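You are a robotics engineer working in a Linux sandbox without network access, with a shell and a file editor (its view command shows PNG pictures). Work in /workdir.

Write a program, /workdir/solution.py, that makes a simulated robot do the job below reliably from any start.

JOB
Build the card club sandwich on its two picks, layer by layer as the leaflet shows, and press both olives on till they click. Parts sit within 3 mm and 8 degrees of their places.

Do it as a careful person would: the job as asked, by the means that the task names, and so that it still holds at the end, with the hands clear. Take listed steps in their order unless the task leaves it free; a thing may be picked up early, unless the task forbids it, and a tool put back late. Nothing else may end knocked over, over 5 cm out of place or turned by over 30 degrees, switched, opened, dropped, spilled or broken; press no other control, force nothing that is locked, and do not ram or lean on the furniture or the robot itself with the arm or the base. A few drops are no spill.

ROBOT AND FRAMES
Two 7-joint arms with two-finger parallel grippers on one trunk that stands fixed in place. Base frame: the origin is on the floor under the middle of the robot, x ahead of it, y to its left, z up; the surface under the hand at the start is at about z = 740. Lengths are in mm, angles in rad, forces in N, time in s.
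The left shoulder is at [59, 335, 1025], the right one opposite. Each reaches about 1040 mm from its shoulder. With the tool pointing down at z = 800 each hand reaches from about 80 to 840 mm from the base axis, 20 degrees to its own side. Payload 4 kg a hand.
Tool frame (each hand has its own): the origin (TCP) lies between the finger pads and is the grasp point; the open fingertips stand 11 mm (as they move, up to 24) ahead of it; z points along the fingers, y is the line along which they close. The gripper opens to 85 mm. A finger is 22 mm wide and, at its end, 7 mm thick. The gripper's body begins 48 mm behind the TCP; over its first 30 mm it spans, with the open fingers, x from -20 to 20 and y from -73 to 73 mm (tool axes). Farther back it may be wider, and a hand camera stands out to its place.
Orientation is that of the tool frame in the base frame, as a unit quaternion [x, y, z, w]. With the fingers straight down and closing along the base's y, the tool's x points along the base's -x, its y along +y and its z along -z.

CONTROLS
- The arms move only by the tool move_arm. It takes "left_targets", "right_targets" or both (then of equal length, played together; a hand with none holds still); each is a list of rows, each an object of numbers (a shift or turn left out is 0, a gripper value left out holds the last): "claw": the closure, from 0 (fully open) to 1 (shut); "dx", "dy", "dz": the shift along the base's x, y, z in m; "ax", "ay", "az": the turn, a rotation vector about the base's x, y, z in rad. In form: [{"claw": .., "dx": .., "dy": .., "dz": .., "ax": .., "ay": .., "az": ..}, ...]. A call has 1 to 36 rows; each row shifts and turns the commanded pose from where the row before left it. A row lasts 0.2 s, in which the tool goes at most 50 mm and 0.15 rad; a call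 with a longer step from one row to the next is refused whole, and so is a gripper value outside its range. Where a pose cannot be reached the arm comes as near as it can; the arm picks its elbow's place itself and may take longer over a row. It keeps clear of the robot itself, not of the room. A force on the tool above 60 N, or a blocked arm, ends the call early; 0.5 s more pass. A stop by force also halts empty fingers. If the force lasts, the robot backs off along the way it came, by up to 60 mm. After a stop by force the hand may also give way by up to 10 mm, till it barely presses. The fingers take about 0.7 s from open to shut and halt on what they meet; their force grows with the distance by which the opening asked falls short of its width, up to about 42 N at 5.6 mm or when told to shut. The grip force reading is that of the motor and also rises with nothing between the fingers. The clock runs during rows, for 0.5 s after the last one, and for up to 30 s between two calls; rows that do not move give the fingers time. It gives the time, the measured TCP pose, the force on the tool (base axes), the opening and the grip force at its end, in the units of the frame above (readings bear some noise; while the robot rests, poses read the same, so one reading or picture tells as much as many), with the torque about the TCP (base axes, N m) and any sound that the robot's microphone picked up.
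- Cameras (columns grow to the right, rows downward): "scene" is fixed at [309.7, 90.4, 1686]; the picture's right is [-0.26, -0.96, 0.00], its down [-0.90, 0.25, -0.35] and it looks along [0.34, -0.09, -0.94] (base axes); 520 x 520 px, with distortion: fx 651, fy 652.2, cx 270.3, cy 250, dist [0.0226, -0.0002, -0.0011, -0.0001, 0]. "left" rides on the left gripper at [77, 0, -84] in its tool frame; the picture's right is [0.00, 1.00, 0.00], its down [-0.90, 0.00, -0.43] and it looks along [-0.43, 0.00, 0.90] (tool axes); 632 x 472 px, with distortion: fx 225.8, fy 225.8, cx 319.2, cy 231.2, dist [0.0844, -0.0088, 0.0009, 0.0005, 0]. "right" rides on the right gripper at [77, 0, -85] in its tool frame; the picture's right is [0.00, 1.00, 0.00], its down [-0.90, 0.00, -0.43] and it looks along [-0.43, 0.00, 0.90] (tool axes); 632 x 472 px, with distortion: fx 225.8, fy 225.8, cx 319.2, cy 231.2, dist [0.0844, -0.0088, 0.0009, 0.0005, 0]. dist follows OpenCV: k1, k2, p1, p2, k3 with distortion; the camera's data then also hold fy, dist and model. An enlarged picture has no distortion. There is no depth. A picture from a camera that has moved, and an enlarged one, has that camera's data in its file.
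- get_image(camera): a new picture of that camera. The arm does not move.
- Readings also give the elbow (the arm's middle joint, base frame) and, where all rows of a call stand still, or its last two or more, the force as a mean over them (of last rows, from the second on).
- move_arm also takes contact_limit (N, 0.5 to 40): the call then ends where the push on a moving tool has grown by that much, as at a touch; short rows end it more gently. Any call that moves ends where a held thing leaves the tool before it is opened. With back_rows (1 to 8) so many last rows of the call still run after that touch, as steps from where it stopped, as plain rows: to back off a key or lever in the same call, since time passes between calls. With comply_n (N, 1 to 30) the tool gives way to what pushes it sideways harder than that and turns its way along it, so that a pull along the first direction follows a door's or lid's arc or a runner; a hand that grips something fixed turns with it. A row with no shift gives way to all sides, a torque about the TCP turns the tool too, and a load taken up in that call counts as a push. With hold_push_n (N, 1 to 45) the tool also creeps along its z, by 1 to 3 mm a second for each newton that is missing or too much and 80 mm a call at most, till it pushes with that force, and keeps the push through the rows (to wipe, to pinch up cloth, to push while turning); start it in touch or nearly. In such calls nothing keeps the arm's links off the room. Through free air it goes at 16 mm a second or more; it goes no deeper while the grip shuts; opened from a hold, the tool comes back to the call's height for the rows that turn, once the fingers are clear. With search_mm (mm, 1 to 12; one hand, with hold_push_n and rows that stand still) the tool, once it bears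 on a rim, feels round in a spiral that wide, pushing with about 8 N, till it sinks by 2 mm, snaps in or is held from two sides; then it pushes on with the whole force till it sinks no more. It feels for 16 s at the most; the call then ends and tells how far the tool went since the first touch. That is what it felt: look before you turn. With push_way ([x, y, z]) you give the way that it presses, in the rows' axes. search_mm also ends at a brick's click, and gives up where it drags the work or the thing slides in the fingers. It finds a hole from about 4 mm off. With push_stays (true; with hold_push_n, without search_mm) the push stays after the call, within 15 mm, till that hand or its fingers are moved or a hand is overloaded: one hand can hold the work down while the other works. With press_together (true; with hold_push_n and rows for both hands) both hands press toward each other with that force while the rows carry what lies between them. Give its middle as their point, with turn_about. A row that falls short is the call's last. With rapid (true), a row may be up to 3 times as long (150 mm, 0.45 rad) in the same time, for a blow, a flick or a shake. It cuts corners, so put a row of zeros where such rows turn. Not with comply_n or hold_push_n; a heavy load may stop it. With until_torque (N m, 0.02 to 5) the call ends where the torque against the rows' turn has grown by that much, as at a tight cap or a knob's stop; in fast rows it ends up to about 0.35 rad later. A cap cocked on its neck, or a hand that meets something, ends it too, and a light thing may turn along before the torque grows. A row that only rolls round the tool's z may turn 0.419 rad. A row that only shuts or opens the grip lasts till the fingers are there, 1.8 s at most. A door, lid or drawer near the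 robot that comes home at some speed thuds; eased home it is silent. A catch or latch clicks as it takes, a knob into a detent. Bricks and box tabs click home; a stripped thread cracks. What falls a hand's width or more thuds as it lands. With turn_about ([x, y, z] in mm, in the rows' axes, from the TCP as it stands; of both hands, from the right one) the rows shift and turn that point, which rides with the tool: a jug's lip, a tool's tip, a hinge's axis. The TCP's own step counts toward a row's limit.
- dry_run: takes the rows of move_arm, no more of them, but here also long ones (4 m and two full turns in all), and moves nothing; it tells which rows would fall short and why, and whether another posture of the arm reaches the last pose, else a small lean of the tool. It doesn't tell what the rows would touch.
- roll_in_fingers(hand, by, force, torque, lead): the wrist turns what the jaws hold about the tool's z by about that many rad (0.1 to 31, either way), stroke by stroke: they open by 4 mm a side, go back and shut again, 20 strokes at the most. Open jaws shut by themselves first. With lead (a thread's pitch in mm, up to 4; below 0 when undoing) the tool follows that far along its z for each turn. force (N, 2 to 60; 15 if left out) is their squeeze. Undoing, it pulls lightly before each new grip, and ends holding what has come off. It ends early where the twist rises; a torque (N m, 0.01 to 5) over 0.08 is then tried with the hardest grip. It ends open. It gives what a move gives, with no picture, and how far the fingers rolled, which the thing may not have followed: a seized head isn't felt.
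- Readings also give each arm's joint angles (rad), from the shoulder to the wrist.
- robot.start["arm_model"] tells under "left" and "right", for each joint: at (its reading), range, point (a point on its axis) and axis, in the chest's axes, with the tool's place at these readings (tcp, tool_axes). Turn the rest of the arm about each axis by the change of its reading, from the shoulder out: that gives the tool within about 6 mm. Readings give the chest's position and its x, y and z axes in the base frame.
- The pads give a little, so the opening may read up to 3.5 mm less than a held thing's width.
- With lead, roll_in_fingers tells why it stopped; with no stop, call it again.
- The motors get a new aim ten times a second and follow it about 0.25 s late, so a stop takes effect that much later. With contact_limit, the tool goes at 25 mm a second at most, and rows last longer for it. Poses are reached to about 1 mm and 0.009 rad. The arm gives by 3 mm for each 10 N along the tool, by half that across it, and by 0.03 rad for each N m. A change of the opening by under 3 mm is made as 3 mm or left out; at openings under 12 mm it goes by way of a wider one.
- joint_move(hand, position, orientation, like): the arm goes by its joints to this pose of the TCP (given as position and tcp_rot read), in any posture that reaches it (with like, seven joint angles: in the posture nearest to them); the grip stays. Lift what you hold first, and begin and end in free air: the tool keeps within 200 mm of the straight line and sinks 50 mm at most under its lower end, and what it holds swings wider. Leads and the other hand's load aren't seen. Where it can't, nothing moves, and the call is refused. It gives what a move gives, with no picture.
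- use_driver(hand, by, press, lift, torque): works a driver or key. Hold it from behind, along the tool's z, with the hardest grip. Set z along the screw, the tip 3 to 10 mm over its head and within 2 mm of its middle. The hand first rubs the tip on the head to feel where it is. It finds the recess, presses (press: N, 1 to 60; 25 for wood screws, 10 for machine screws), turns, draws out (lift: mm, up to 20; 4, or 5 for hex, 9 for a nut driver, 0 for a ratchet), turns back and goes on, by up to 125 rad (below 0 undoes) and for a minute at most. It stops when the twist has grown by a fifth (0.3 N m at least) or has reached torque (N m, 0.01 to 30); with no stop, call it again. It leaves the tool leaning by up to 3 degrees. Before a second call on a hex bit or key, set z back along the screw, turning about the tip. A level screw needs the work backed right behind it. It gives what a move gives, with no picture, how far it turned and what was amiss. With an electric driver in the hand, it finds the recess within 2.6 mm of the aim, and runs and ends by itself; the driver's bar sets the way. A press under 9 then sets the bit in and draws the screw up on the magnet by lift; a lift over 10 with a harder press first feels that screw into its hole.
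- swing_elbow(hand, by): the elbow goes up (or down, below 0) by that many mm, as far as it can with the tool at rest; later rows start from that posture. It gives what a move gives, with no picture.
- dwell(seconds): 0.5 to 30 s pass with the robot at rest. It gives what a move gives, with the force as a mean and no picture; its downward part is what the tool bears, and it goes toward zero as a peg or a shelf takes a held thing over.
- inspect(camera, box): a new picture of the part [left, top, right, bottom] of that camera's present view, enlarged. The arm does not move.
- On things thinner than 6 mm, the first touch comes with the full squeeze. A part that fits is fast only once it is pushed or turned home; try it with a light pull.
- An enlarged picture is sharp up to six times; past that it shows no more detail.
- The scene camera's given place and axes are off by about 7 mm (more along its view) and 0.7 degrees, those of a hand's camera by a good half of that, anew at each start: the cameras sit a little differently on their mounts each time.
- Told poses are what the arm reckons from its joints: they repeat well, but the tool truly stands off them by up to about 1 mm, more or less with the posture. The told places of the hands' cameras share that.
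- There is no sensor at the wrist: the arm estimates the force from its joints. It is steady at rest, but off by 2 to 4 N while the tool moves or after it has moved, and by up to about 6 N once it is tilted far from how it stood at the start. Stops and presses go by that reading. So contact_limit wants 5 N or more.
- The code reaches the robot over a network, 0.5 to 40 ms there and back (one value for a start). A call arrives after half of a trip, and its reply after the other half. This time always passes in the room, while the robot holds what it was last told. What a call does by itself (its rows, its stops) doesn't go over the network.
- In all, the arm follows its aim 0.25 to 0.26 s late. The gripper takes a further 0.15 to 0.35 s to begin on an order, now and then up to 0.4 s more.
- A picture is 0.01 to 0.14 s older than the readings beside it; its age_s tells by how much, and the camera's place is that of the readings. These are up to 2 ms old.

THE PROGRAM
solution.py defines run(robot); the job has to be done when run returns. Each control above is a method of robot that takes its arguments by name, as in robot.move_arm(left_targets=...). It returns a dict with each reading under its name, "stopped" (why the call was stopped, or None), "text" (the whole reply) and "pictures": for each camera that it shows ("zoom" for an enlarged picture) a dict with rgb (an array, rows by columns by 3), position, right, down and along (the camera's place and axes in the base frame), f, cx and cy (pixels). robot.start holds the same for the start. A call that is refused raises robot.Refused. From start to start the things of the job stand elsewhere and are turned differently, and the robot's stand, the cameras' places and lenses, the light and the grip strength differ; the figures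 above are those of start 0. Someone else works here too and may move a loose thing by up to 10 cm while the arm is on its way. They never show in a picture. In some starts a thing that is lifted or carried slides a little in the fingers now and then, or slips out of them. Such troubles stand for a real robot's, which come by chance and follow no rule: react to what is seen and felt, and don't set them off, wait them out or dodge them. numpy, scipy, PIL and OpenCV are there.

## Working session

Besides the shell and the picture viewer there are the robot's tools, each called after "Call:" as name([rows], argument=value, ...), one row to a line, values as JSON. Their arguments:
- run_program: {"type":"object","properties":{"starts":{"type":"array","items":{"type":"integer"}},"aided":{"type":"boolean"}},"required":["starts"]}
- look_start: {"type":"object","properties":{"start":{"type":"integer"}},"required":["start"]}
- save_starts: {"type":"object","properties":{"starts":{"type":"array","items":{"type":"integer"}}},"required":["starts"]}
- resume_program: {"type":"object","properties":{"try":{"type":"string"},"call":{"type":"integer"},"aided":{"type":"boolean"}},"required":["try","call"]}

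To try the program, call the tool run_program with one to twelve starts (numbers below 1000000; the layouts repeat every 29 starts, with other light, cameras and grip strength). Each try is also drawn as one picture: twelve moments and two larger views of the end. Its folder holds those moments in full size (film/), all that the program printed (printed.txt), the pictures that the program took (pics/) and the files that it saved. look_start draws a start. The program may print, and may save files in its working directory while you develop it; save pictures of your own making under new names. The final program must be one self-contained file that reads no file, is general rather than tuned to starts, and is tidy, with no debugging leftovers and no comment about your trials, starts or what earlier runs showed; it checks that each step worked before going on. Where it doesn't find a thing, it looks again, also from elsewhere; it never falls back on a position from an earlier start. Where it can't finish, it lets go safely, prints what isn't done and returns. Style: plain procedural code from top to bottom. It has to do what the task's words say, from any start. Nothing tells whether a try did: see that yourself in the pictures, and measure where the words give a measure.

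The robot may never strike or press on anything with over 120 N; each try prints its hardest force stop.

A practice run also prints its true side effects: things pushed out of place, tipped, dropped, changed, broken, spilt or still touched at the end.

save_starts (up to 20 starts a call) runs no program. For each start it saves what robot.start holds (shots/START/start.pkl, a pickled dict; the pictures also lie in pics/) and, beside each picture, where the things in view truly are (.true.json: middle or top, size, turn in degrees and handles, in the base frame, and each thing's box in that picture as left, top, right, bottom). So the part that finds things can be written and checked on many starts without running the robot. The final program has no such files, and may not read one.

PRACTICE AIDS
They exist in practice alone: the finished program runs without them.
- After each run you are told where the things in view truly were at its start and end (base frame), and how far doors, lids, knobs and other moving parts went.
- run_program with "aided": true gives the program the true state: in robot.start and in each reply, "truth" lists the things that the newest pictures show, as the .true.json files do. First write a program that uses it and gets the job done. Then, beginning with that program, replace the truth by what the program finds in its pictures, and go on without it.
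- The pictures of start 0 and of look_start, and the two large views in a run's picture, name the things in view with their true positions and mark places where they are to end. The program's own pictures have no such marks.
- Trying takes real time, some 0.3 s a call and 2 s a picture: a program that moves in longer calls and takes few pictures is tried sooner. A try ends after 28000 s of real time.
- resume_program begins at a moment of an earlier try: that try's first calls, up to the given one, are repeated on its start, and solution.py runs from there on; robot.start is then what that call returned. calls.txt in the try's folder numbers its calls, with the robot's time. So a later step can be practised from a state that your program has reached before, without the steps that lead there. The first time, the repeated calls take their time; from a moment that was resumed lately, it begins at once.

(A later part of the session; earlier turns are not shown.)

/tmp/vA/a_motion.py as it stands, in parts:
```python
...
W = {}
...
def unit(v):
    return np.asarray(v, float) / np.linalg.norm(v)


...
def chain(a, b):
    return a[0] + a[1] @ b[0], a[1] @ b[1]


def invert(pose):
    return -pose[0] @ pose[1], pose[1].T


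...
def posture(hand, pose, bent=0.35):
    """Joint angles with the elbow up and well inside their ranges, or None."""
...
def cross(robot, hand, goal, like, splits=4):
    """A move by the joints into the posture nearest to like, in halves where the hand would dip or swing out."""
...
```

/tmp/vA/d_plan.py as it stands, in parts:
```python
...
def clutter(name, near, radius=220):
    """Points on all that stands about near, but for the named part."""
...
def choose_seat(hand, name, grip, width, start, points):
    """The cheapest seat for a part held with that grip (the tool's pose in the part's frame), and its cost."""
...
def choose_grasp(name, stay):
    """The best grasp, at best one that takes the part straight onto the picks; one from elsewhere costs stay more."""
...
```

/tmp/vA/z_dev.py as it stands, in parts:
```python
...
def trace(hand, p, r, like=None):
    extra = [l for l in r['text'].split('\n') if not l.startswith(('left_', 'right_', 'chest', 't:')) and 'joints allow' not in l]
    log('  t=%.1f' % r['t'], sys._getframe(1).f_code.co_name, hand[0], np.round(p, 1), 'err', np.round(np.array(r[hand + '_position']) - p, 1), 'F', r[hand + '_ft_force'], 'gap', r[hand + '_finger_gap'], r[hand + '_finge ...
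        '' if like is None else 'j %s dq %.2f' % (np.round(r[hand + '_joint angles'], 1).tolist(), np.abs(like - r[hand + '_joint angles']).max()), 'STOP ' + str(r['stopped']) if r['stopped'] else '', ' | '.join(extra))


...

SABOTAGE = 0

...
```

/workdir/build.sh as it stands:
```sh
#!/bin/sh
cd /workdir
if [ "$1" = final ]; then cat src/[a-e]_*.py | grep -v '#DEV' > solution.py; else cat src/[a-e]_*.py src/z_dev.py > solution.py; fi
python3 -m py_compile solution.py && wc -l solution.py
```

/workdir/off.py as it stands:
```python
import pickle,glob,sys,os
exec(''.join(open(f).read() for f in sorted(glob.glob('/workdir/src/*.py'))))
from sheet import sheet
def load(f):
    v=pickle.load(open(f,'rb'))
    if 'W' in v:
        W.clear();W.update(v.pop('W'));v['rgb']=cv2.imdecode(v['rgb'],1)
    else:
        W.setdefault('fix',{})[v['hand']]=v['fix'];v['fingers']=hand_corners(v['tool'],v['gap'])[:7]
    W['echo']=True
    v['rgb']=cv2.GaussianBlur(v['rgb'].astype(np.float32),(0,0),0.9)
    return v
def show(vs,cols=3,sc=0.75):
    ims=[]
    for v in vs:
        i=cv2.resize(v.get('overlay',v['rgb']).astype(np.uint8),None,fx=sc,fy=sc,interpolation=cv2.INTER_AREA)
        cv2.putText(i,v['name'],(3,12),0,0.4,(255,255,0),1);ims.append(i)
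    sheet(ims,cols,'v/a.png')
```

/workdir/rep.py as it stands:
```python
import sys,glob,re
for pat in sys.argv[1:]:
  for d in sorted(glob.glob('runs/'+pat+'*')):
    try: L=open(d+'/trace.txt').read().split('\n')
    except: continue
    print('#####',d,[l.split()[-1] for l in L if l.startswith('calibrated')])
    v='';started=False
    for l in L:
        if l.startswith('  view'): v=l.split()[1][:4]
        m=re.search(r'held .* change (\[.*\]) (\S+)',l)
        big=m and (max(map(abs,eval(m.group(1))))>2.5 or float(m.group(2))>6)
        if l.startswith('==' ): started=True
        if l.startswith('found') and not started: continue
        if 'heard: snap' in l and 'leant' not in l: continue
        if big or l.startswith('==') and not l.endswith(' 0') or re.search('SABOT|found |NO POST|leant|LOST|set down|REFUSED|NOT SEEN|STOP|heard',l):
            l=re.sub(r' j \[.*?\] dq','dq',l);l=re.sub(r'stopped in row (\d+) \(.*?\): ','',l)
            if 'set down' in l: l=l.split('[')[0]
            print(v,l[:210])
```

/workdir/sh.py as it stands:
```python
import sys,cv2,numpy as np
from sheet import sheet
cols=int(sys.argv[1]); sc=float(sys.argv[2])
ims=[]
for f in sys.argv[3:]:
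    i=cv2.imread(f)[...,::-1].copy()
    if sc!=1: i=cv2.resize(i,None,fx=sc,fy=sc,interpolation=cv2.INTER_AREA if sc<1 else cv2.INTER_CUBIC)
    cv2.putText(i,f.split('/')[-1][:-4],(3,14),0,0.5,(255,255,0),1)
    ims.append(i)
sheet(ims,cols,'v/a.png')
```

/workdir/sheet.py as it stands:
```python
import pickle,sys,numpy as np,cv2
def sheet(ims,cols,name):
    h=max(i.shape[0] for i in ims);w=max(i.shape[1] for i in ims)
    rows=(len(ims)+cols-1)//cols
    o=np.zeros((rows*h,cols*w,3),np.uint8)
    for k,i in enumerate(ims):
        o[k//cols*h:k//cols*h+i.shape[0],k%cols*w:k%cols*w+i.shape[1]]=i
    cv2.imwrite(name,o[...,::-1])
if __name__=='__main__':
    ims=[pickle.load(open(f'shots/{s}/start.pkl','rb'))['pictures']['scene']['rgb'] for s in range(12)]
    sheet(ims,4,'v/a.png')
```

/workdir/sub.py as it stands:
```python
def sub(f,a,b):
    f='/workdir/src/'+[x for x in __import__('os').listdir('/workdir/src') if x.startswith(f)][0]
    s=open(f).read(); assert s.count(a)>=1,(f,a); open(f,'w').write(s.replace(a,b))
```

```bash
cd /workdir; python3 rep.py 030_start324084 030_start519568 | cut -c1-180 | grep -v REFUSED | awk '/#####/||/ham/{f=1} /#####/{print;f=0} f' | head -70; ls runs/030_start324084/film runs/030_start324084/*.jpg | tail -22 | tr '\n' ' '
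```

```text
##### runs/030_start324084 ['0.32', '0.59']
v068 SABOTAGE ham near 0.0
v068 LOST ham
v068 == ham 1
v074 found ham [682.3, -10.1, 822.5] yaw 75.6 z [0.79, -0.21, 0.58]
v074 == ham 2
v080 found ham [682.2, -10.3, 822.4] yaw -104.4 z [0.79, -0.21, 0.58]
v080 == ham 3
v086 found ham [682.2, -10.3, 822.3] yaw -104.4 z [0.79, -0.21, 0.58]
v086 == ham 4
v092 found ham [682.2, -10.3, 822.3] yaw -104.4 z [0.79, -0.21, 0.58]
v092 == ham 5
v098 found ham [682.2, -10.3, 822.4] yaw -104.4 z [0.79, -0.21, 0.58]
v098 == ham 6
v104 found ham [682.2, -10.3, 822.4] yaw -104.4 z [0.79, -0.21, 0.58]
v104 == ham 7
v110 found ham [682.2, -10.3, 822.4] yaw -104.4 z [0.79, -0.21, 0.58]
v110 == ham 8
v116 found ham [682.2, -10.3, 822.5] yaw -104.4 z [0.79, -0.21, 0.58]
v116 == ham 9
v122 found ham [682.2, -10.3, 822.4] yaw -104.4 z [0.79, -0.21, 0.58]
v122 == ham 10
v128 found ham [682.2, -10.3, 822.4] yaw -104.4 z [0.79, -0.21, 0.58]
v128 == ham 11
v134 found ham [682.2, -10.3, 822.4] yaw -104.4 z [0.79, -0.21, 0.58]
##### runs/030_start519568 ['0.28', '0.5']
v083 SABOTAGE ham near 0.6
v083 LOST ham
v083 == ham 1
v112 found ham [661.5, -130.9, 823.4] yaw -47.2 z [0.64, 0.59, 0.5]
v112 == ham 2
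v140 found ham [661.6, -130.4, 823.6] yaw -47.2 z [0.64, 0.59, 0.5]
v140 == ham 3
v167 found ham [661.3, -130.6, 823.4] yaw -47.2 z [0.64, 0.59, 0.5]
v167 == ham 4
v194 found ham [661.7, -130.6, 823.7] yaw -47.2 z [0.64, 0.59, 0.5]
v194 == ham 5
v221 found ham [661.4, -130.5, 823.4] yaw -47.2 z [0.64, 0.59, 0.5]
v221 == ham 6
v248 found ham [661.6, -130.4, 823.4] yaw -47.2 z [0.64, 0.59, 0.5]
v248 == ham 7
v275 found ham [661.5, -130.5, 823.6] yaw -47.2 z [0.64, 0.59, 0.5]
v275 == ham 8
v302 found ham [661.5, -130.6, 823.5] yaw -47.1 z [0.64, 0.59, 0.5]
v302 == ham 9
v329 found ham [661.6, -130.3, 823.5] yaw -47.2 z [0.64, 0.59, 0.5]
v329 == ham 10
v356 found ham [661.6, -130.4, 823.4] yaw -47.1 z [0.64, 0.59, 0.5]
v356 == ham 11
v384 found ham [661.7, -130.7, 823.5] yaw -47.2 z [0.64, 0.59, 0.5]
runs/030_start324084/v127_locate.jpg runs/030_start324084/v128_locate.jpg runs/030_start324084/v129_survey.jpg runs/030_start324084/v130_locate.jpg runs/030_start324084/v131_locate.jpg runs/030_start324084/v132_locate.jpg runs/030_start324084/v133_locate.jpg runs/030_start324084/v134_locate.jpg  runs/030_start324084/film: 00_0s.png 01_34s.png 02_57s.png 03_88s.png 04_114s.png 05_150s.png 06_181s.png 07_229s.png 08_279s.png 09_356s.png 10_422s.png 11_509s.png 
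```

```bash
cd /workdir; grep -n "grasp ham" runs/030_start324084/trace.txt | head -5; grep -n "grasp ham" runs/030_start519568/trace.txt | head -5; cat > t21.py <<'E'
exec(open('off.py').read())
vs=[load(f) for f in ('runs/030_start324084/v074_locate.pkl','runs/030_start519568/v112_locate.pkl')]
show(vs,3,0.9)
E
python3 t21.py; grep -h "^found" runs/0[12]*/trace.txt runs/030*/trace.txt | grep -v olive | awk '{z=$NF; gsub(/\]/,"",z); if (z+0<0.95) print}' | cut -c1-100 | awk '!s[$2 $(NF-1) $(NF-2)]++' | head -40
```

```text
418:  grasp ham 11.94 right [600.5, -240.5, 766.5] yaw 9.7 z [0.01, -0.01, -1.0] 60.0
426:  grasp ham 11.56 right [601.0, -240.4, 767.5] yaw 9.8 z [0.01, 0.0, -1.0] 60.0
1016:  grasp ham inf
1611:  grasp ham inf
2206:  grasp ham inf
1130:  grasp ham 5.36 right [600.2, -389.2, 768.0] yaw 100.2 z [-0.0, -0.01, -1.0] 57.2
1137:  grasp ham 5.12 right [599.9, -388.8, 767.9] yaw 100.3 z [0.0, -0.0, -1.0] 57.2
5059:  grasp ham inf
8806:  grasp ham inf
12396:  grasp ham inf
found onion [640.5, -66.8, 818.9] yaw -93.5 z [0.01, 0.39, 0.92]
found onion [639.4, -67.1, 822.1] yaw -94.6 z [-0.06, 0.43, 0.9]
found onion [639.8, -66.0, 818.3] yaw -83.3 z [0.07, -0.36, 0.93]
found onion [642.7, -66.9, 804.3] yaw 81.2 z [-0.43, -0.02, 0.9]
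found pale toast [641.5, -23.6, 782.2] yaw -76.9 z [-0.11, 0.51, 0.85]
found onion [623.8, -121.8, 820.8] yaw -24.9 z [-0.1, -0.45, 0.89]
found pale toast [544.5, -105.6, 761.4] yaw -5.9 z [-0.39, 0.1, 0.92]
found ham [627.5, -107.7, 821.9] yaw -14.8 z [0.21, 0.8, 0.57]
found cheese [640.7, -36.4, 755.6] yaw -49.0 z [0.09, 0.32, 0.94]
found lettuce [581.4, 11.4, 762.2] yaw 43.5 z [-0.26, 0.26, 0.93]
found onion [625.9, -42.7, 815.5] yaw 54.5 z [-0.32, 0.37, 0.87]
found cheese [629.5, 9.2, 784.2] yaw 24.8 z [0.11, 0.73, 0.67]
found seeded toast [584.2, 13.0, 759.3] yaw 47.2 z [-0.27, 0.27, 0.92]
found onion [571.3, -1.3, 806.6] yaw -87.2 z [-0.84, -0.04, 0.53]
found ham [579.4, -2.7, 835.8] yaw -91.6 z [-0.21, 0.37, 0.91]
found ham [578.5, -3.1, 832.9] yaw -91.9 z [-0.18, 0.35, 0.92]
found ham [578.3, -1.0, 833.1] yaw -82.6 z [-0.15, -0.38, 0.91]
found ham [578.0, -0.5, 833.5] yaw -83.5 z [-0.13, -0.35, 0.93]
found ham [578.3, -2.9, 832.1] yaw -92.6 z [-0.19, 0.36, 0.91]
found ham [578.0, -3.2, 833.5] yaw -91.9 z [-0.16, 0.34, 0.92]
found ham [578.2, -3.1, 832.8] yaw -91.4 z [-0.14, 0.34, 0.93]
found cheese [654.0, 84.8, 757.0] yaw -64.5 z [0.19, 0.3, 0.94]
found seeded toast [575.6, 1.1, 830.0] yaw -87.8 z [-0.65, -0.03, 0.76]
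found pale toast [632.4, -141.0, 816.6] yaw -90.0 z [-0.92, -0.0, 0.4]
found ham [614.8, -223.5, 762.5] yaw 90.0 z [-0.0, -0.48, 0.88]
found seeded toast [717.8, -130.5, 761.7] yaw -73.1 z [0.37, 0.01, 0.93]
found onion [613.2, -187.6, 776.0] yaw -54.7 z [-0.32, -0.31, 0.89]
found cheese [649.1, -113.0, 784.2] yaw -41.1 z [0.16, 0.8, 0.58]
found lettuce [622.4, 43.7, 763.6] yaw -31.4 z [-0.0, 0.46, 0.89]
found tomato [613.5, 44.9, 760.3] yaw 82.6 z [-0.0, 0.49, 0.87]
found pale toast [566.2, -39.4, 760.3] yaw -89.5 z [-0.36, -0.0, 0.93]
found ham [646.2, -73.7, 790.2] yaw 90.1 z [0.01, -0.88, 0.47]
found cheese [565.0, -27.3, 757.1] yaw 133.3 z [-0.38, 0.02, 0.92]
found seeded toast [569.1, -51.2, 759.8] yaw 74.6 z [-0.35, -0.0, 0.94]
found onion [658.0, -19.6, 777.8] yaw -54.9 z [-0.23, -0.44, 0.87]
found pale toast [627.0, 84.2, 764.1] yaw -49.6 z [-0.2, 0.39, 0.9]
found ham [614.8, -22.4, 760.7] yaw -57.9 z [-0.35, -0.18, 0.92]
found lettuce [624.7, 2.5, 761.7] yaw -84.8 z [-0.4, 0.0, 0.92]
found pale toast [617.1, 12.2, 760.1] yaw -89.9 z [-0.35, -0.0, 0.94]
found cheese [625.8, 20.9, 757.5] yaw -91.8 z [-0.39, 0.03, 0.92]
```

View /workdir/v/a.png

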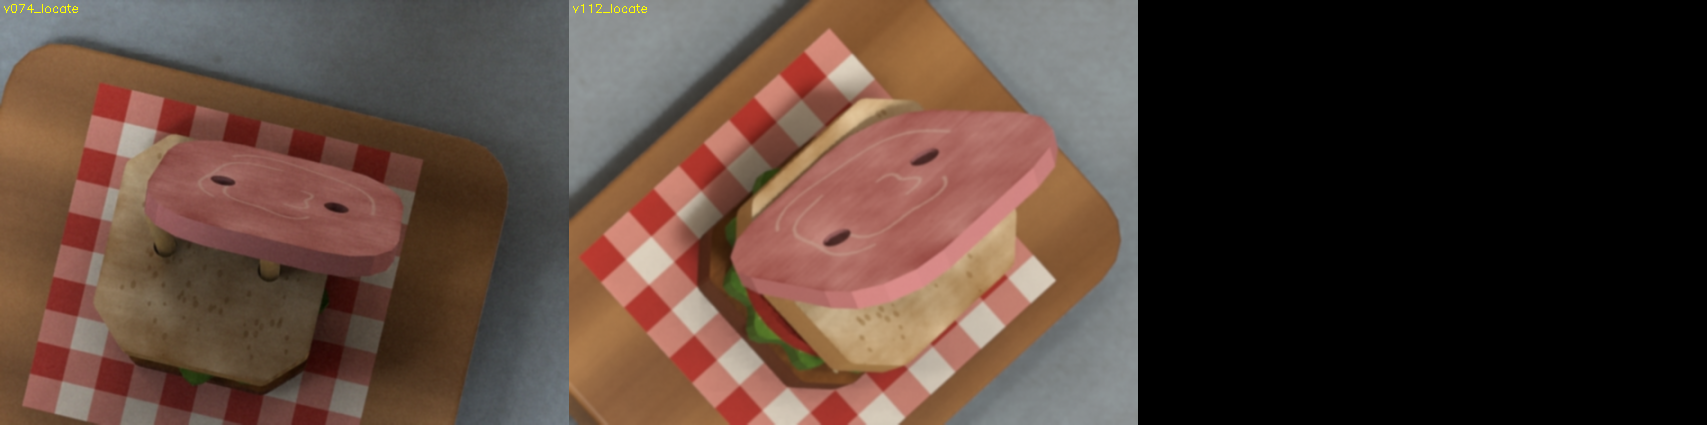

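```bash
cd /workdir; python3 - <<'E'
from sub import sub
sub('d_', "for tilt in (0, -8, 8, -16, 16, -24, -32, -40)]", "for tilt in (0, -8, 8, -16, 16, -24, -32, -40, -50, -60, -70)]")
E
./build.sh; for d in runs/0*; do [ -f $d/trace.txt ] && ! grep -q SABOT $d/trace.txt && grep -H "^LOST" $d/trace.txt; done | cut -c1-80; ls -d runs/0* | wc -l; cat > t24.py <<'E'
exec(open('off.py').read())
for f,pose in (('runs/030_start324084/v074_locate.pkl',None),('runs/030_start519568/v112_locate.pkl',None)):
    v=load(f); W['echo']=True
    line=[l for l in open(f.rsplit('/',1)[0]+'/trace.txt') if l.startswith('found ham')][1]
    import re,time
    m=re.search(r'(\[.*?\]) yaw (\S+) z (\[.*?\])',line)
    z=unit(eval(m.group(3)));a=np.radians(float(m.group(2)));x=np.array([np.cos(a),np.sin(a),0]);x[2]=-(x@z)/z[2];x=unit(x)
    W['parts']['ham']=(np.array(eval(m.group(1))),np.column_stack([x,np.cross(z,x),z]))
    t=time.time();plan=choose_grasp('ham',0);print(time.time()-t)
    grip=chain(invert(W['parts']['ham']),plan['pose'])
    print(choose_seat(plan['hand'],'ham',grip,plan['width'],posture(plan['hand'],plan['pose']),clutter('ham',W['board'][0]))[0])
E
python3 t24.py; grep -n "" runs/030_start324084/calls.txt | sed -n '1,3p'; awk '/SABOTAGE ham/{f=1} f&&/t=/{print; if(++n>4) exit}' runs/030_start324084/trace.txt | cut -c1-100;  awk '/SABOTAGE ham/{f=1} f&&/t=/{print; if(++n>4) exit}' runs/030_start519568/trace.txt | cut -c1-100
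```

```text
1372 solution.py
runs/016_start9/trace.txt:LOST seeded toast
runs/019_start18/trace.txt:LOST ham
runs/019_start18/trace.txt:LOST ham
runs/019_start18/trace.txt:LOST ham
123
  grasp ham 53.45 left [686.0, -11.2, 834.6] yaw -14.5 z [0.09, -0.01, -1.0] 60.0
0.06785869598388672
4.964832405001481
  grasp ham 74.24 right [663.0, -129.5, 834.9] yaw 42.8 z [-0.13, -0.12, -0.98] 60.0
0.06724905967712402
34.39254990559556
1:1 7.2 s joint_move
2:2 13.9 s joint_move
3:3 17.7 s joint_move
  t=392.1 claw r [677.6, -9.1, 879.0] err [0.0, 0.0, 0.0] F [-0.2, 0.9, -1.0] gap 65.2 0.1   
  t=393.4 claw r [677.6, -9.1, 879.0] err [0.0, 0.0, 0.0] F [-0.3, 0.9, -1.0] gap 54.3 0.1   
  t=400.0 cross r [430.0, -470.0, 1000.0] err [0.0, -0.5, -0.2] F [0.3, 0.7, -0.1] gap 54.3 0.0 j [-
  t=404.3 cross l [567.6, -9.1, 1010.0] err [-0.3, 0.0, 0.4] F [-0.1, 3.1, -0.9] gap 66.9 0.1 j [0.7
  t=413.3 cross l [572.3, -10.1, 1010.0] err [0.3, 0.3, -0.3] F [-1.8, 2.1, -1.1] gap 66.9 0.1 j [0.
  t=459.9 claw r [657.5, -137.9, 866.1] err [0.0, 0.0, 0.0] F [-1.0, -1.2, 0.6] gap 61.9 0.1   
  t=461.0 claw r [657.5, -137.9, 866.1] err [0.0, 0.0, 0.0] F [-1.0, -1.2, 0.6] gap 50.7 0.2   
  t=462.0 move r [657.5, -137.9, 881.0] err [-0.3, 0.8, -0.2] F [-0.4, -0.7, -0.3] gap 50.7 0.1   
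  t=464.6 cross r [547.5, -137.9, 1010.0] err [0.3, -0.3, 0.3] F [-0.9, -0.4, -0.7] gap 50.7 0.0 j [
  t=501.7 cross r [430.0, -470.0, 1000.0] err [-0.2, -0.2, 0.2] F [-0.5, -0.1, -1.0] gap 50.7 0.1 j 
```

```bash
cd /workdir; ./build.sh; sed -i 's/^SABOTAGE = 0/SABOTAGE = 7/' solution.py; grep -n "^SABOTAGE" solution.py
```

```text
1372 solution.py
1350:SABOTAGE = 7
```

Call:
run_program(starts=[324084,519568,735278,36181,109674,625633])

```text
start 324084: the program ran to its end; ended at 761 s after 420 calls; force stops 0; side effects: none; picture: runs/031_start324084/film.png
truly, at the start (base frame, mm): sandwich board with two picks middle [674.0, 5.0, 788.0], turned 77.0 degrees; card lettuce leaf middle [705.0, -240.0, 755.0], turned -82.0 degrees; card tomato round middle [600.0, 160.0, 756.0], turned -102.0 degrees; card onion round middle [600.0, -140.0, 755.0], turned -75.0 degrees; pale card toast middle [705.0, 260.0, 757.0], turned -96.0 degrees; thick card ham middle [600.0, -240.0, 755.0], turned -80.0 degrees; thick card cheese middle [705.0, 160.0, 755.0], turned -104.0 degrees; seeded card toast middle [600.0, 260.0, 757.0], turned -85.0 degrees; wooden olive middle [803.0, -76.0, 749.0], turned 75.0 degrees; wooden olive middle [710.0, -170.0, 757.0], turned 90.0 degrees; sandwich project tray middle [645.0, 10.0, 748.0], turned -90.0 degrees
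truly, at the end (base frame, mm): sandwich board with two picks middle [624.0, -19.0, 788.0], turned 50.0 degrees; card lettuce leaf middle [624.0, -19.0, 774.0], turned 49.0 degrees; card tomato round middle [625.0, -19.0, 780.0], turned -131.0 degrees; card onion round middle [625.0, -19.0, 785.0], turned -131.0 degrees; pale card toast middle [625.0, -19.0, 792.0], turned 49.0 degrees; thick card ham middle [625.0, -19.0, 799.0], turned 49.0 degrees; thick card cheese middle [625.0, -19.0, 804.0], turned -131.0 degrees; seeded card toast middle [625.0, -19.0, 811.0], turned 49.0 degrees; wooden olive middle [615.0, -30.0, 830.0], turned 25.0 degrees; wooden olive middle [633.0, -8.0, 830.0], turned 88.0 degrees
The sandwich is built and both olives have clicked.

start 519568: the program ran to its end; ended at 532 s after 316 calls; force stops 0; side effects: none; picture: runs/031_start519568/film.png
truly, at the start (base frame, mm): sandwich board with two picks middle [663.0, -146.0, 788.0], turned 132.0 degrees; card lettuce leaf middle [705.0, -390.0, 755.0], turned -82.0 degrees; card tomato round middle [600.0, 10.0, 756.0], turned -102.0 degrees; card onion round middle [600.0, -290.0, 755.0], turned -75.0 degrees; pale card toast middle [705.0, 110.0, 757.0], turned -96.0 degrees; thick card ham middle [600.0, -390.0, 755.0], turned -80.0 degrees; thick card cheese middle [705.0, 10.0, 755.0], turned -104.0 degrees; seeded card toast middle [600.0, 110.0, 757.0], turned -85.0 degrees; wooden olive middle [726.0, -306.0, 754.0], turned 0.0 degrees; wooden olive middle [765.0, -324.0, 754.0], turned 135.0 degrees; sandwich project tray middle [645.0, -140.0, 748.0], turned -90.0 degrees
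truly, at the end (base frame, mm): sandwich board with two picks middle [663.0, -146.0, 788.0], turned 133.0 degrees; card lettuce leaf middle [663.0, -146.0, 774.0], turned -47.0 degrees; card tomato round middle [663.0, -146.0, 780.0], turned 134.0 degrees; card onion round middle [664.0, -146.0, 785.0], turned 134.0 degrees; pale card toast middle [663.0, -146.0, 792.0], turned -48.0 degrees; thick card ham middle [663.0, -146.0, 799.0], turned 132.0 degrees; thick card cheese middle [681.0, -58.0, 760.0], turned 134.0 degrees; seeded card toast middle [600.0, 110.0, 757.0], turned -85.0 degrees; wooden olive middle [726.0, -306.0, 754.0], turned 0.0 degrees; wooden olive middle [765.0, -324.0, 754.0], turned 135.0 degrees
Not done: cheese, seeded toast, first olive, second olive

start 735278: the program ran to its end; ended at 792 s after 425 calls; force stops 0; side effects: none; picture: runs/031_start735278/film.png
truly, at the start (base frame, mm): sandwich board with two picks middle [624.0, -22.0, 788.0], turned 89.0 degrees; card lettuce leaf middle [705.0, -290.0, 755.0], turned -82.0 degrees; card tomato round middle [600.0, 110.0, 756.0], turned -102.0 degrees; card onion round middle [600.0, -190.0, 755.0], turned -75.0 degrees; pale card toast middle [705.0, 210.0, 757.0], turned -96.0 degrees; thick card ham middle [600.0, -290.0, 755.0], turned -80.0 degrees; thick card cheese middle [705.0, 110.0, 755.0], turned -104.0 degrees; seeded card toast middle [600.0, 210.0, 757.0], turned -85.0 degrees; wooden olive middle [803.0, -163.0, 749.0], turned 169.0 degrees; wooden olive middle [743.0, -160.0, 754.0], turned 62.0 degrees; sandwich project tray middle [645.0, -40.0, 748.0], turned -90.0 degrees; club sandwich leaflet middle [927.0, -40.0,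 873.0], turned -90.0 degrees
truly, at the end (base frame, mm): sandwich board with two picks middle [625.0, -23.0, 788.0], turned 90.0 degrees; card lettuce leaf middle [624.0, -23.0, 774.0], turned 90.0 degrees; card tomato round middle [625.0, -23.0, 780.0], turned 90.0 degrees; card onion round middle [625.0, -23.0, 785.0], turned 90.0 degrees; pale card toast middle [625.0, -23.0, 792.0], turned 90.0 degrees; thick card ham middle [625.0, -22.0, 799.0], turned 90.0 degrees; thick card cheese middle [625.0, -23.0, 804.0], turned 90.0 degrees; seeded card toast middle [625.0, -23.0, 811.0], turned 90.0 degrees; wooden olive middle [625.0, -9.0, 830.0], turned 18.0 degrees; wooden olive middle [625.0, -37.0, 830.0], turned -63.0 degrees
The sandwich is built and both olives have clicked.

start 36181: the program ran to its end; ended at 1447 s after 769 calls; force stops 0; side effects: none; picture: runs/031_start36181/film.png
truly, at the start (base frame, mm): sandwich board with two picks middle [671.0, -30.0, 788.0], turned 176.0 degrees; card lettuce leaf middle [705.0, -290.0, 755.0], turned -82.0 degrees; card tomato round middle [600.0, 110.0, 756.0], turned -102.0 degrees; card onion round middle [600.0, -190.0, 755.0], turned -75.0 degrees; pale card toast middle [705.0, 210.0, 757.0], turned -96.0 degrees; thick card ham middle [600.0, -290.0, 755.0], turned -80.0 degrees; thick card cheese middle [705.0, 110.0, 755.0], turned -104.0 degrees; seeded card toast middle [600.0, 210.0, 757.0], turned -85.0 degrees; wooden olive middle [804.0, -150.0, 749.0], turned 32.0 degrees; wooden olive middle [806.0, -246.0, 749.0], turned -56.0 degrees; sandwich project tray middle [645.0, -40.0, 748.0], turned -90.0 degrees
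truly, at the end (base frame, mm): sandwich board with two picks middle [671.0, -29.0, 788.0], turned 176.0 degrees; card lettuce leaf middle [671.0, -29.0, 774.0], turned -3.0 degrees; card tomato round middle [672.0, -29.0, 780.0], turned 177.0 degrees; card onion round middle [671.0, -28.0, 785.0], turned 176.0 degrees; pale card toast middle [671.0, -29.0, 792.0], turned -4.0 degrees; thick card ham middle [672.0, -29.0, 799.0], turned -4.0 degrees; thick card cheese middle [671.0, -29.0, 804.0], turned 176.0 degrees; seeded card toast middle [672.0, -29.0, 811.0], turned 177.0 degrees; wooden olive middle [674.0, -161.0, 757.0], turned -48.0 degrees; wooden olive middle [685.0, -30.0, 830.0], turned 162.0 degrees
Not done: second olive

start 109674: the program ran to its end; ended at 724 s after 434 calls; force stops 0; side effects: none; picture: runs/031_start109674/film.png
truly, at the start (base frame, mm): sandwich board with two picks middle [645.0, -40.0, 788.0], turned -90.0 degrees; card lettuce leaf middle [705.0, -290.0, 755.0], turned -82.0 degrees; card tomato round middle [600.0, 110.0, 756.0], turned -102.0 degrees; card onion round middle [600.0, -190.0, 755.0], turned -75.0 degrees; pale card toast middle [705.0, 210.0, 757.0], turned -96.0 degrees; thick card ham middle [600.0, -290.0, 755.0], turned -80.0 degrees; thick card cheese middle [705.0, 110.0, 755.0], turned -104.0 degrees; seeded card toast middle [600.0, 210.0, 757.0], turned -85.0 degrees; wooden olive middle [760.0, -163.0, 754.0], turned 28.0 degrees; wooden olive middle [763.0, -239.0, 754.0], turned -46.0 degrees; sandwich project tray middle [645.0, -40.0, 748.0], turned -90.0 degrees
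truly, at the end (base frame, mm): sandwich board with two picks middle [646.0, -38.0, 788.0], turned -90.0 degrees; card lettuce leaf middle [646.0, -38.0, 774.0], turned -90.0 degrees; card tomato round middle [646.0, -38.0, 780.0], turned -90.0 degrees; card onion round middle [646.0, -38.0, 785.0], turned -90.0 degrees; pale card toast middle [646.0, -38.0, 792.0], turned -90.0 degrees; thick card ham middle [645.0, -38.0, 799.0], turned -90.0 degrees; thick card cheese middle [646.0, -38.0, 804.0], turned -90.0 degrees; seeded card toast middle [646.0, -39.0, 811.0], turned -90.0 degrees; wooden olive middle [646.0, -24.0, 830.0], turned -88.0 degrees; wooden olive middle [646.0, -52.0, 830.0], turned 138.0 degrees
The sandwich is built and both olives have clicked.

start 625633: the program ran to its end; ended at 677 s after 383 calls; force stops 0; side effects: none; picture: runs/031_start625633/film.png
truly, at the start (base frame, mm): sandwich board with two picks middle [627.0, -18.0, 788.0], turned 6.0 degrees; card lettuce leaf middle [705.0, -240.0, 755.0], turned -82.0 degrees; card tomato round middle [600.0, 160.0, 756.0], turned -102.0 degrees; card onion round middle [600.0, -140.0, 755.0], turned -75.0 degrees; pale card toast middle [705.0, 260.0, 757.0], turned -96.0 degrees; thick card ham middle [600.0, -240.0, 755.0], turned -80.0 degrees; thick card cheese middle [705.0, 160.0, 755.0], turned -104.0 degrees; seeded card toast middle [600.0, 260.0, 757.0], turned -85.0 degrees; wooden olive middle [742.0, -135.0, 754.0], turned 101.0 degrees; wooden olive middle [710.0, -170.0, 757.0], turned 90.0 degrees; sandwich project tray middle [645.0, 10.0, 748.0], turned -90.0 degrees
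truly, at the end (base frame, mm): sandwich board with two picks middle [624.0, -22.0, 788.0], turned 9.0 degrees; card lettuce leaf middle [624.0, -22.0, 774.0], turned 8.0 degrees; card tomato round middle [624.0, -22.0, 780.0], turned -171.0 degrees; card onion round middle [624.0, -22.0, 785.0], turned -171.0 degrees; pale card toast middle [624.0, -22.0, 792.0], turned -171.0 degrees; thick card ham middle [624.0, -22.0, 799.0], turned 9.0 degrees; thick card cheese middle [624.0, -22.0, 804.0], turned -171.0 degrees; seeded card toast middle [624.0, -22.0, 811.0], turned -171.0 degrees; wooden olive middle [638.0, -20.0, 830.0], turned -178.0 degrees; wooden olive middle [610.0, -24.0, 830.0], turned 106.0 degrees
The sandwich is built and both olives have clicked.
```

```bash
cd /workdir; grep -n "fit_napkin fit_board\|^== \|SABOT\|STOP\|leant\|heard" runs/031_start324084/trace.txt | python3 -c "
import sys,re,numpy as np
last=None;buf=[]
for l in sys.stdin:
    m=re.search(r'fit_board (\[.*?\]) yaw (\S+).*hit (\d+) / (\d+)',l)
    if m:
        if int(m.group(3))<0.87*max(int(m.group(4)),40): continue
        p=np.array(eval(m.group(1)))
        if last is not None and np.linalg.norm(p-last[0])>6: print(last[1][:120].strip());print(''.join(buf[-6:]),end='');print(l[:120].strip());print('--')
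        last=p,l;buf=[]
    else: buf.append(l[:150].rstrip()+'\n')
"; python3 rep.py 031_start519568 | cut -c1-150 | grep -v REFUSED | tail -6;  python3 rep.py 031_start36181 | cut -c1-150 | grep -v REFUSED | awk '/second olive/{f=1} f' | head -60
```

```text
2039:    fit fit_napkin fit_board [674.8, 5.2, 763.0] yaw 77.1 z [0.0, -0.0, 1.0] moved [0.0, 0.0, -0.03] hit 124 / 124
2072:    fit fit_napkin fit_board [626.2, -19.4, 762.6] yaw 49.9 z [0.0, 0.0, 1.0] moved [-0.0, 0.0, -0.0] hit 134 / 134
--
v116 == cheese 9
v119 found cheese [682.0, -57.0, 753.4] yaw -45.8 z [0.24, 0.26, 0.94]
v119 == cheese 10
v122 found cheese [682.0, -57.0, 753.3] yaw -45.8 z [0.24, 0.26, 0.94]
v122 == cheese 11
v125 found cheese [682.0, -57.0, 753.3] yaw -45.8 z [0.24, 0.26, 0.94]
v125 set down second olive 
v125 == second olive 1
v127 SABOTAGE second olive way 0.5
v127 LOST second olive
v127 == second olive 2
v130 found second olive [696.9, -165.2, 755.8] yaw 139.4 z [0.65, -0.31, -0.7]
v132   held second olive [-0.2, 0.7, 14.6] yaw -175.2 z [-0.96, 0.06, 0.26] change [0.28, 0.66, -0.83] 8.96
v132 set down second olive 
v132 == second olive 3
v133 == second olive 4
v141 found second olive [677.3, -158.2, 753.1] yaw -112.6 z [0.55, 0.32, -0.77]
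v143   held second olive [0.2, 0.2, 14.0] yaw 113.7 z [-0.96, -0.0, 0.27] change [0.13, 0.22, -1.18] 11.01
v143 set down second olive 
v143   t=905.7 move r [674.7, -159.9, 769.5] err [0.1, 0.1, 5.4] F [0.8, -0.7, -0.3] gap 18.4 28.6  STOP the force on the tool changed by as much as w
v143 == second olive 5
v148   held second olive [5.8, 0.3, 12.7] yaw -76.3 z [-0.98, -0.02, 0.21] change [1.38, 0.3, -1.97] 15.29
v148 set down second olive 
v148 == second olive 6
v153   held second olive [6.2, 0.2, 14.1] yaw 132.8 z [-0.98, -0.02, 0.21] change [1.12, 0.25, -1.79] 13.44
v153 set down second olive 
v153   t=1071.3 move r [672.7, -160.1, 771.4] err [0.1, -0.0, 6.0] F [0.0, -1.0, 1.7] gap 18.0 29.0  STOP the force on the tool changed by as much as 
v153 == second olive 7
v158   held second olive [1.7, 0.0, 13.4] yaw 99.0 z [-0.98, -0.02, 0.17] change [1.51, 0.03, -1.57] 14.2
v158 set down second olive 
v158   t=1151.9 move r [676.8, -160.0, 771.4] err [0.1, 0.1, 4.1] F [-0.6, 0.2, 0.6] gap 18.4 29.0  STOP the force on the tool changed by as much as w
v158 == second olive 8
v162   t=1181.2 move r [649.6, -26.4, 850.4] err [-0.3, 0.2, 7.6] F [1.7, 1.3, 0.8] gap 17.6 28.7  STOP the force on the tool changed by as much as wa
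v165   t=1191.9 move r [649.9, -26.8, 849.8] err [-0.3, 0.7, 8.2] F [2.6, 0.5, -0.4] gap 17.6 28.8  STOP the force on the tool changed by as much as w
v168   t=1201.2 move r [649.2, -26.0, 849.5] err [0.7, 0.1, 8.4] F [1.2, 1.6, 0.5] gap 17.6 28.4  STOP the force on the tool changed by as much as was
v171   t=1212.1 move r [649.4, -26.6, 850.0] err [0.5, 0.2, 7.8] F [1.4, 1.5, -0.7] gap 17.6 28.6  STOP the force on the tool changed by as much as wa
v174   t=1221.5 move r [649.6, -26.7, 849.8] err [0.1, 0.9, 8.2] F [2.2, 0.8, 0.8] gap 17.6 29.2  STOP the force on the tool changed by as much as was
v177   t=1230.9 move r [649.5, -26.5, 849.7] err [-0.2, 0.5, 8.3] F [1.5, 0.3, 0.8] gap 17.6 28.5  STOP the force on the tool changed by as much as wa
v180   t=1240.2 move r [649.6, -26.1, 850.6] err [0.1, 0.3, 7.5] F [2.1, 0.8, 1.2] gap 17.6 28.7  STOP the force on the tool changed by as much as was
v183   t=1249.5 move r [649.0, -26.5, 850.0] err [0.2, -0.2, 7.7] F [0.9, 1.5, 0.5] gap 17.6 28.8  STOP the force on the tool changed by as much as wa
v186   t=1259.0 move r [649.8, -26.4, 849.7] err [0.0, 0.4, 8.3] F [2.1, 2.2, 0.4] gap 17.6 28.6  STOP the force on the tool changed by as much as was
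v189   t=1269.7 move r [650.0, -26.6, 850.0] err [-0.1, -0.4, 7.9] F [2.1, 1.4, 0.4] gap 17.6 28.5  STOP the force on the tool changed by as much as w
v189 set down second olive 
v189 == second olive 9
v191   held second olive [0.9, 0.1, 11.7] yaw 98.2 z [-0.99, -0.03, 0.16] change [0.74, 0.12, -3.15] 17.73
v191 set down second olive 
v191 == second olive 10
v194   held second olive [-0.0, 0.4, 13.0] yaw 147.4 z [-0.96, -0.04, 0.26] change [0.92, 0.37, -1.07] 11.53
v194 set down second olive 
v194   t=1357.8 move r [674.9, -159.7, 769.5] err [-0.1, -0.2, 4.4] F [1.0, 0.6, 1.4] gap 18.0 28.7  STOP the force on the tool changed by as much as 
v194 == second olive 11
v199   held second olive [6.3, 0.3, 13.9] yaw -80.4 z [-0.98, -0.02, 0.21] change [1.04, 0.28, -1.56] 13.11
v199 set down second olive 
v199   t=1439.5 move r [672.6, -160.5, 771.4] err [0.2, -0.2, 5.6] F [-0.4, -0.8, 0.4] gap 18.0 29.3  STOP the force on the tool changed by as much as
```

```bash
cd /workdir; sed -n 2039,2072p runs/031_start324084/trace.txt | grep -v "fit see_layer\|  layer " | cut -c1-200; echo; awk '/SABOTAGE cheese/{f=1} f' runs/031_start519568/trace.txt | grep -v "fit see_layer\|  layer " | head -32 | cut -c1-170; python3 sh.py 4 0.68 runs/031_start36181/v130*.jpg runs/031_start36181/v141*.jpg runs/031_start36181/v143*.jpg runs/031_start36181/v161*.jpg; cp v/a.png v/b.png; cat > t21.py <<'E'
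exec(open('off.py').read())
vs=[load(glob.glob(f)[0]) for f in ('runs/031_start36181/v130*.pkl','runs/031_start36181/v131*.pkl','runs/031_start36181/v143*.pkl','runs/031_start36181/v162*.pkl','runs/031_start519568/v117*.pkl','runs/031_start519568/v119*.pkl')]
show(vs,3,0.75)
E
python3 t21.py
```

```text
    fit fit_napkin fit_board [674.8, 5.2, 763.0] yaw 77.1 z [0.0, -0.0, 1.0] moved [0.0, 0.0, -0.03] hit 124 / 124
  view v123_locate
    fit fit_olive match_olive [679.8, 7.1, 827.3] yaw 0.0 z [0.01, 0.0, 1.0] moved [0.67, -2.16, -3.94] hit 63 / 96
    fit fit_olive match_olive [678.5, 7.0, 832.0] yaw 0.0 z [0.01, 0.01, 1.0] moved [-1.28, -0.11, 4.67] hit 90 / 96
    olive 0.94
found second olive [679.6, 6.9, 828.0] yaw 0.0 z [-0.0, 0.0, 1.0]
  grasp second olive 5.54 right [677.4, 3.6, 842.7] yaw 56.6 z [0.14, 0.22, -0.97] 17.67
  t=709.5 claw r [429.9, -470.1, 1000.0] err [0.0, 0.0, 0.0] F [-0.6, -0.9, -1.3] gap 30.8 0.0   
  t=713.8 cross l [430.0, 470.0, 1000.0] err [-0.2, 0.0, 0.3] F [0.2, 1.2, -1.0] gap 0.0 31.6 j [-0.3, 0.2, 0.0, 1.7, -0.0, 1.2, 0.4] dq 0.04  
  t=716.6 cross r [672.8, -3.3, 885.2] err [0.1, 0.8, -0.5] F [-0.6, -0.3, -0.3] gap 30.8 0.1 j [0.4, 0.9, -0.0, 1.0, -0.1, 1.0, 0.6] dq 0.01  
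  t=717.8 move r [672.8, -3.3, 873.6] err [-0.3, -0.6, -0.1] F [-0.4, 0.3, 0.1] gap 30.8 0.0   
  view v124_take
    fit fit_olive match_olive [679.5, 7.2, 828.8] yaw 0.1 z [0.01, 0.02, 1.0] moved [0.34, 0.28, 0.79] hit 91 / 96
    fit fit_olive match_olive [679.5, 7.2, 828.9] yaw 0.1 z [0.0, 0.03, 1.0] moved [0.01, -0.03, 0.01] hit 94 / 96
    olive 0.98
  grasp second olive 4.88 right [676.9, 3.9, 842.7] yaw 51.1 z [0.16, 0.2, -0.97] 17.9
  t=720.0 move r [674.0, 0.3, 860.1] err [0.1, -0.5, 0.0] F [0.8, -0.4, 0.8] gap 30.8 0.0   
  t=721.5 move r [676.9, 3.9, 842.7] err [-0.4, 0.3, 0.9] F [-0.1, -0.1, -1.6] gap 30.8 0.0   
  t=722.8 claw r [676.8, 4.4, 843.9] err [0.0, 0.0, 0.0] F [1.3, 1.2, 0.2] gap 18.1 43.6   
  t=724.1 move r [676.8, 4.4, 885.9] err [0.3, 0.0, -0.4] F [-0.6, 1.9, -3.3] gap 18.1 43.4   
  view v125_measure_grip
    fit fit_olive see_held_olive [679.3, 6.3, 870.9] yaw 0.0 z [-0.03, 0.01, 1.0] moved [-0.14, -0.92, 1.32] hit 72 / 76
  held second olive [-1.1, 0.5, 14.8] yaw 51.8 z [0.25, -0.03, -0.97] change [-0.43, 0.47, -1.49] 1.62
  seat second olive 1.21 [14.0, 0.0, 68.3] yaw -75.0 z [0.0, 0.0, 1.0]
  t=725.5 cross r [647.3, -37.9, 886.3] err [-0.2, 0.3, -0.0] F [0.7, -0.7, -4.5] gap 18.1 43.4 j [0.4, 0.8, 0.0, 1.2, -0.2, 0.9, 0.6] dq 0.01  
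  view v126_thread
    fit fit_napkin see_board [676.2, 2.1, 761.9] yaw 76.4 z [-0.0, 0.0, 1.0] moved [1.46, -3.13, -1.09] hit 9 / 91
    fit fit_napkin see_board [698.9, -64.7, 764.5] yaw -130.5 z [0.0, -0.0, 1.0] moved [2.37, -0.15, 1.55] hit 8 / 90
    fit fit_napkin fit_board [671.8, -52.9, 761.4] yaw -39.2 z [0.0, 0.0, 1.0] moved [1.06, 0.41, -3.17] hit 9 / 95
  t=731.6 cross r [564.8, 5.2, 1010.0] err [0.1, -0.1, -0.1] F [-1.9, 1.8, 0.3] gap 18.1 43.7 j [0.7, 0.5, 0.0, 1.4, 0.3, 0.9, -0.9] dq 0.03  
  view v127_find_board
    fit fit_napkin see_board [675.3, 5.8, 761.3] yaw 76.7 z [0.0, -0.0, 1.0] moved [0.56, 0.59, -1.73] hit 11 / 121
    fit fit_napkin see_board [626.2, -19.4, 762.6] yaw 49.9 z [0.0, 0.0, 1.0] moved [0.02, 0.34, -0.36] hit 134 / 134
    fit fit_napkin fit_board [626.2, -19.4, 762.6] yaw 49.9 z [0.0, 0.0, 1.0] moved [-0.0, 0.0, -0.0] hit 134 / 134

SABOTAGE cheese way 0.59
  t=509.1 claw r [681.6, -57.6, 881.8] err [0.0, 0.0, 0.0] F [-0.7, -1.7, 1.3] gap 56.0 0.0   heard: thud
  t=510.2 claw r [681.6, -57.6, 881.8] err [0.0, 0.0, 0.0] F [-0.7, -1.6, 1.3] gap 44.8 0.1   
LOST cheese
== cheese 1
  t=514.6 cross r [571.6, -57.6, 1010.0] err [0.1, 0.2, -0.2] F [0.3, -0.3, -0.4] gap 44.8 0.0 j [0.6, 0.4, 0.0, 1.5, 0.3, 0.9, -0.8] dq 0.02  
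  view v093_survey
    fit fit_tray survey [645.3, -138.8, 744.0] yaw 0.3 z [0.0, 0.0, 1.0] moved [0.33, 0.1, -0.99] hit 109 / 109
    fit fit_napkin see_board [663.6, -145.1, 762.8] yaw 132.8 z [-0.0, 0.0, 1.0] moved [0.53, -0.05, 0.06] hit 133 / 136
    fit fit_napkin fit_board [663.6, -145.1, 762.8] yaw 132.8 z [-0.0, 0.0, 1.0] moved [0.0, 0.0, -0.0] hit 130 / 132
  view v094_locate
    fit see_threaded locate [662.6, -144.3, 803.9] yaw 131.8 z [-0.02, -0.01, 1.0] moved [-0.97, 0.81, -0.42] hit 21 / 111
    threaded cheese 0.0 [-0.97, 0.81, -0.42] 1.42
    fit see_threaded locate [662.9, -144.6, 803.8] yaw 132.4 z [-0.01, -0.01, 1.0] moved [-0.71, 0.5, -0.47] hit 20 / 109
    threaded cheese 0.0 [-0.71, 0.5, -0.47] 0.95
  view v095_locate
found cheese [682.0, -57.0, 753.3] yaw -45.8 z [0.24, 0.26, 0.94]
  grasp cheese inf
== cheese 2
  t=516.0 cross r [572.0, -57.0, 1010.0] err [-0.4, -0.3, 0.0] F [0.4, -0.3, -0.4] gap 44.8 0.1 j [0.6, 0.4, 0.0, 1.5, 0.3, 0.9, -0.8] dq 0.01  
  view v096_survey
    fit fit_tray survey [645.5, -138.8, 744.1] yaw 0.3 z [0.0, 0.0, 1.0] moved [0.15, 0.05, -0.85] hit 109 / 109
    fit fit_napkin see_board [663.7, -145.0, 762.8] yaw 132.8 z [-0.0, 0.0, 1.0] moved [0.12, 0.12, 0.0] hit 133 / 135
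    fit fit_napkin fit_board [663.7, -145.0, 762.8] yaw 132.8 z [-0.0, 0.0, 1.0] moved [0.0, -0.0, -0.01] hit 132 / 133
  view v097_locate
    fit see_threaded locate [662.9, -144.8, 803.8] yaw 132.6 z [0.01, -0.01, 1.0] moved [-0.81, 0.23, -0.48] hit 17 / 110
    threaded cheese 0.0 [-0.81, 0.23, -0.48] 0.83
    fit see_threaded locate [663.0, -144.9, 803.8] yaw 132.7 z [0.01, -0.01, 1.0] moved [-0.77, 0.09, -0.54] hit 16 / 110
    threaded cheese 0.0 [-0.77, 0.09, -0.54] 1.0
  view v098_locate
found cheese [682.0, -57.0, 753.3] yaw -45.8 z [0.24, 0.26, 0.94]
  grasp cheese inf
```

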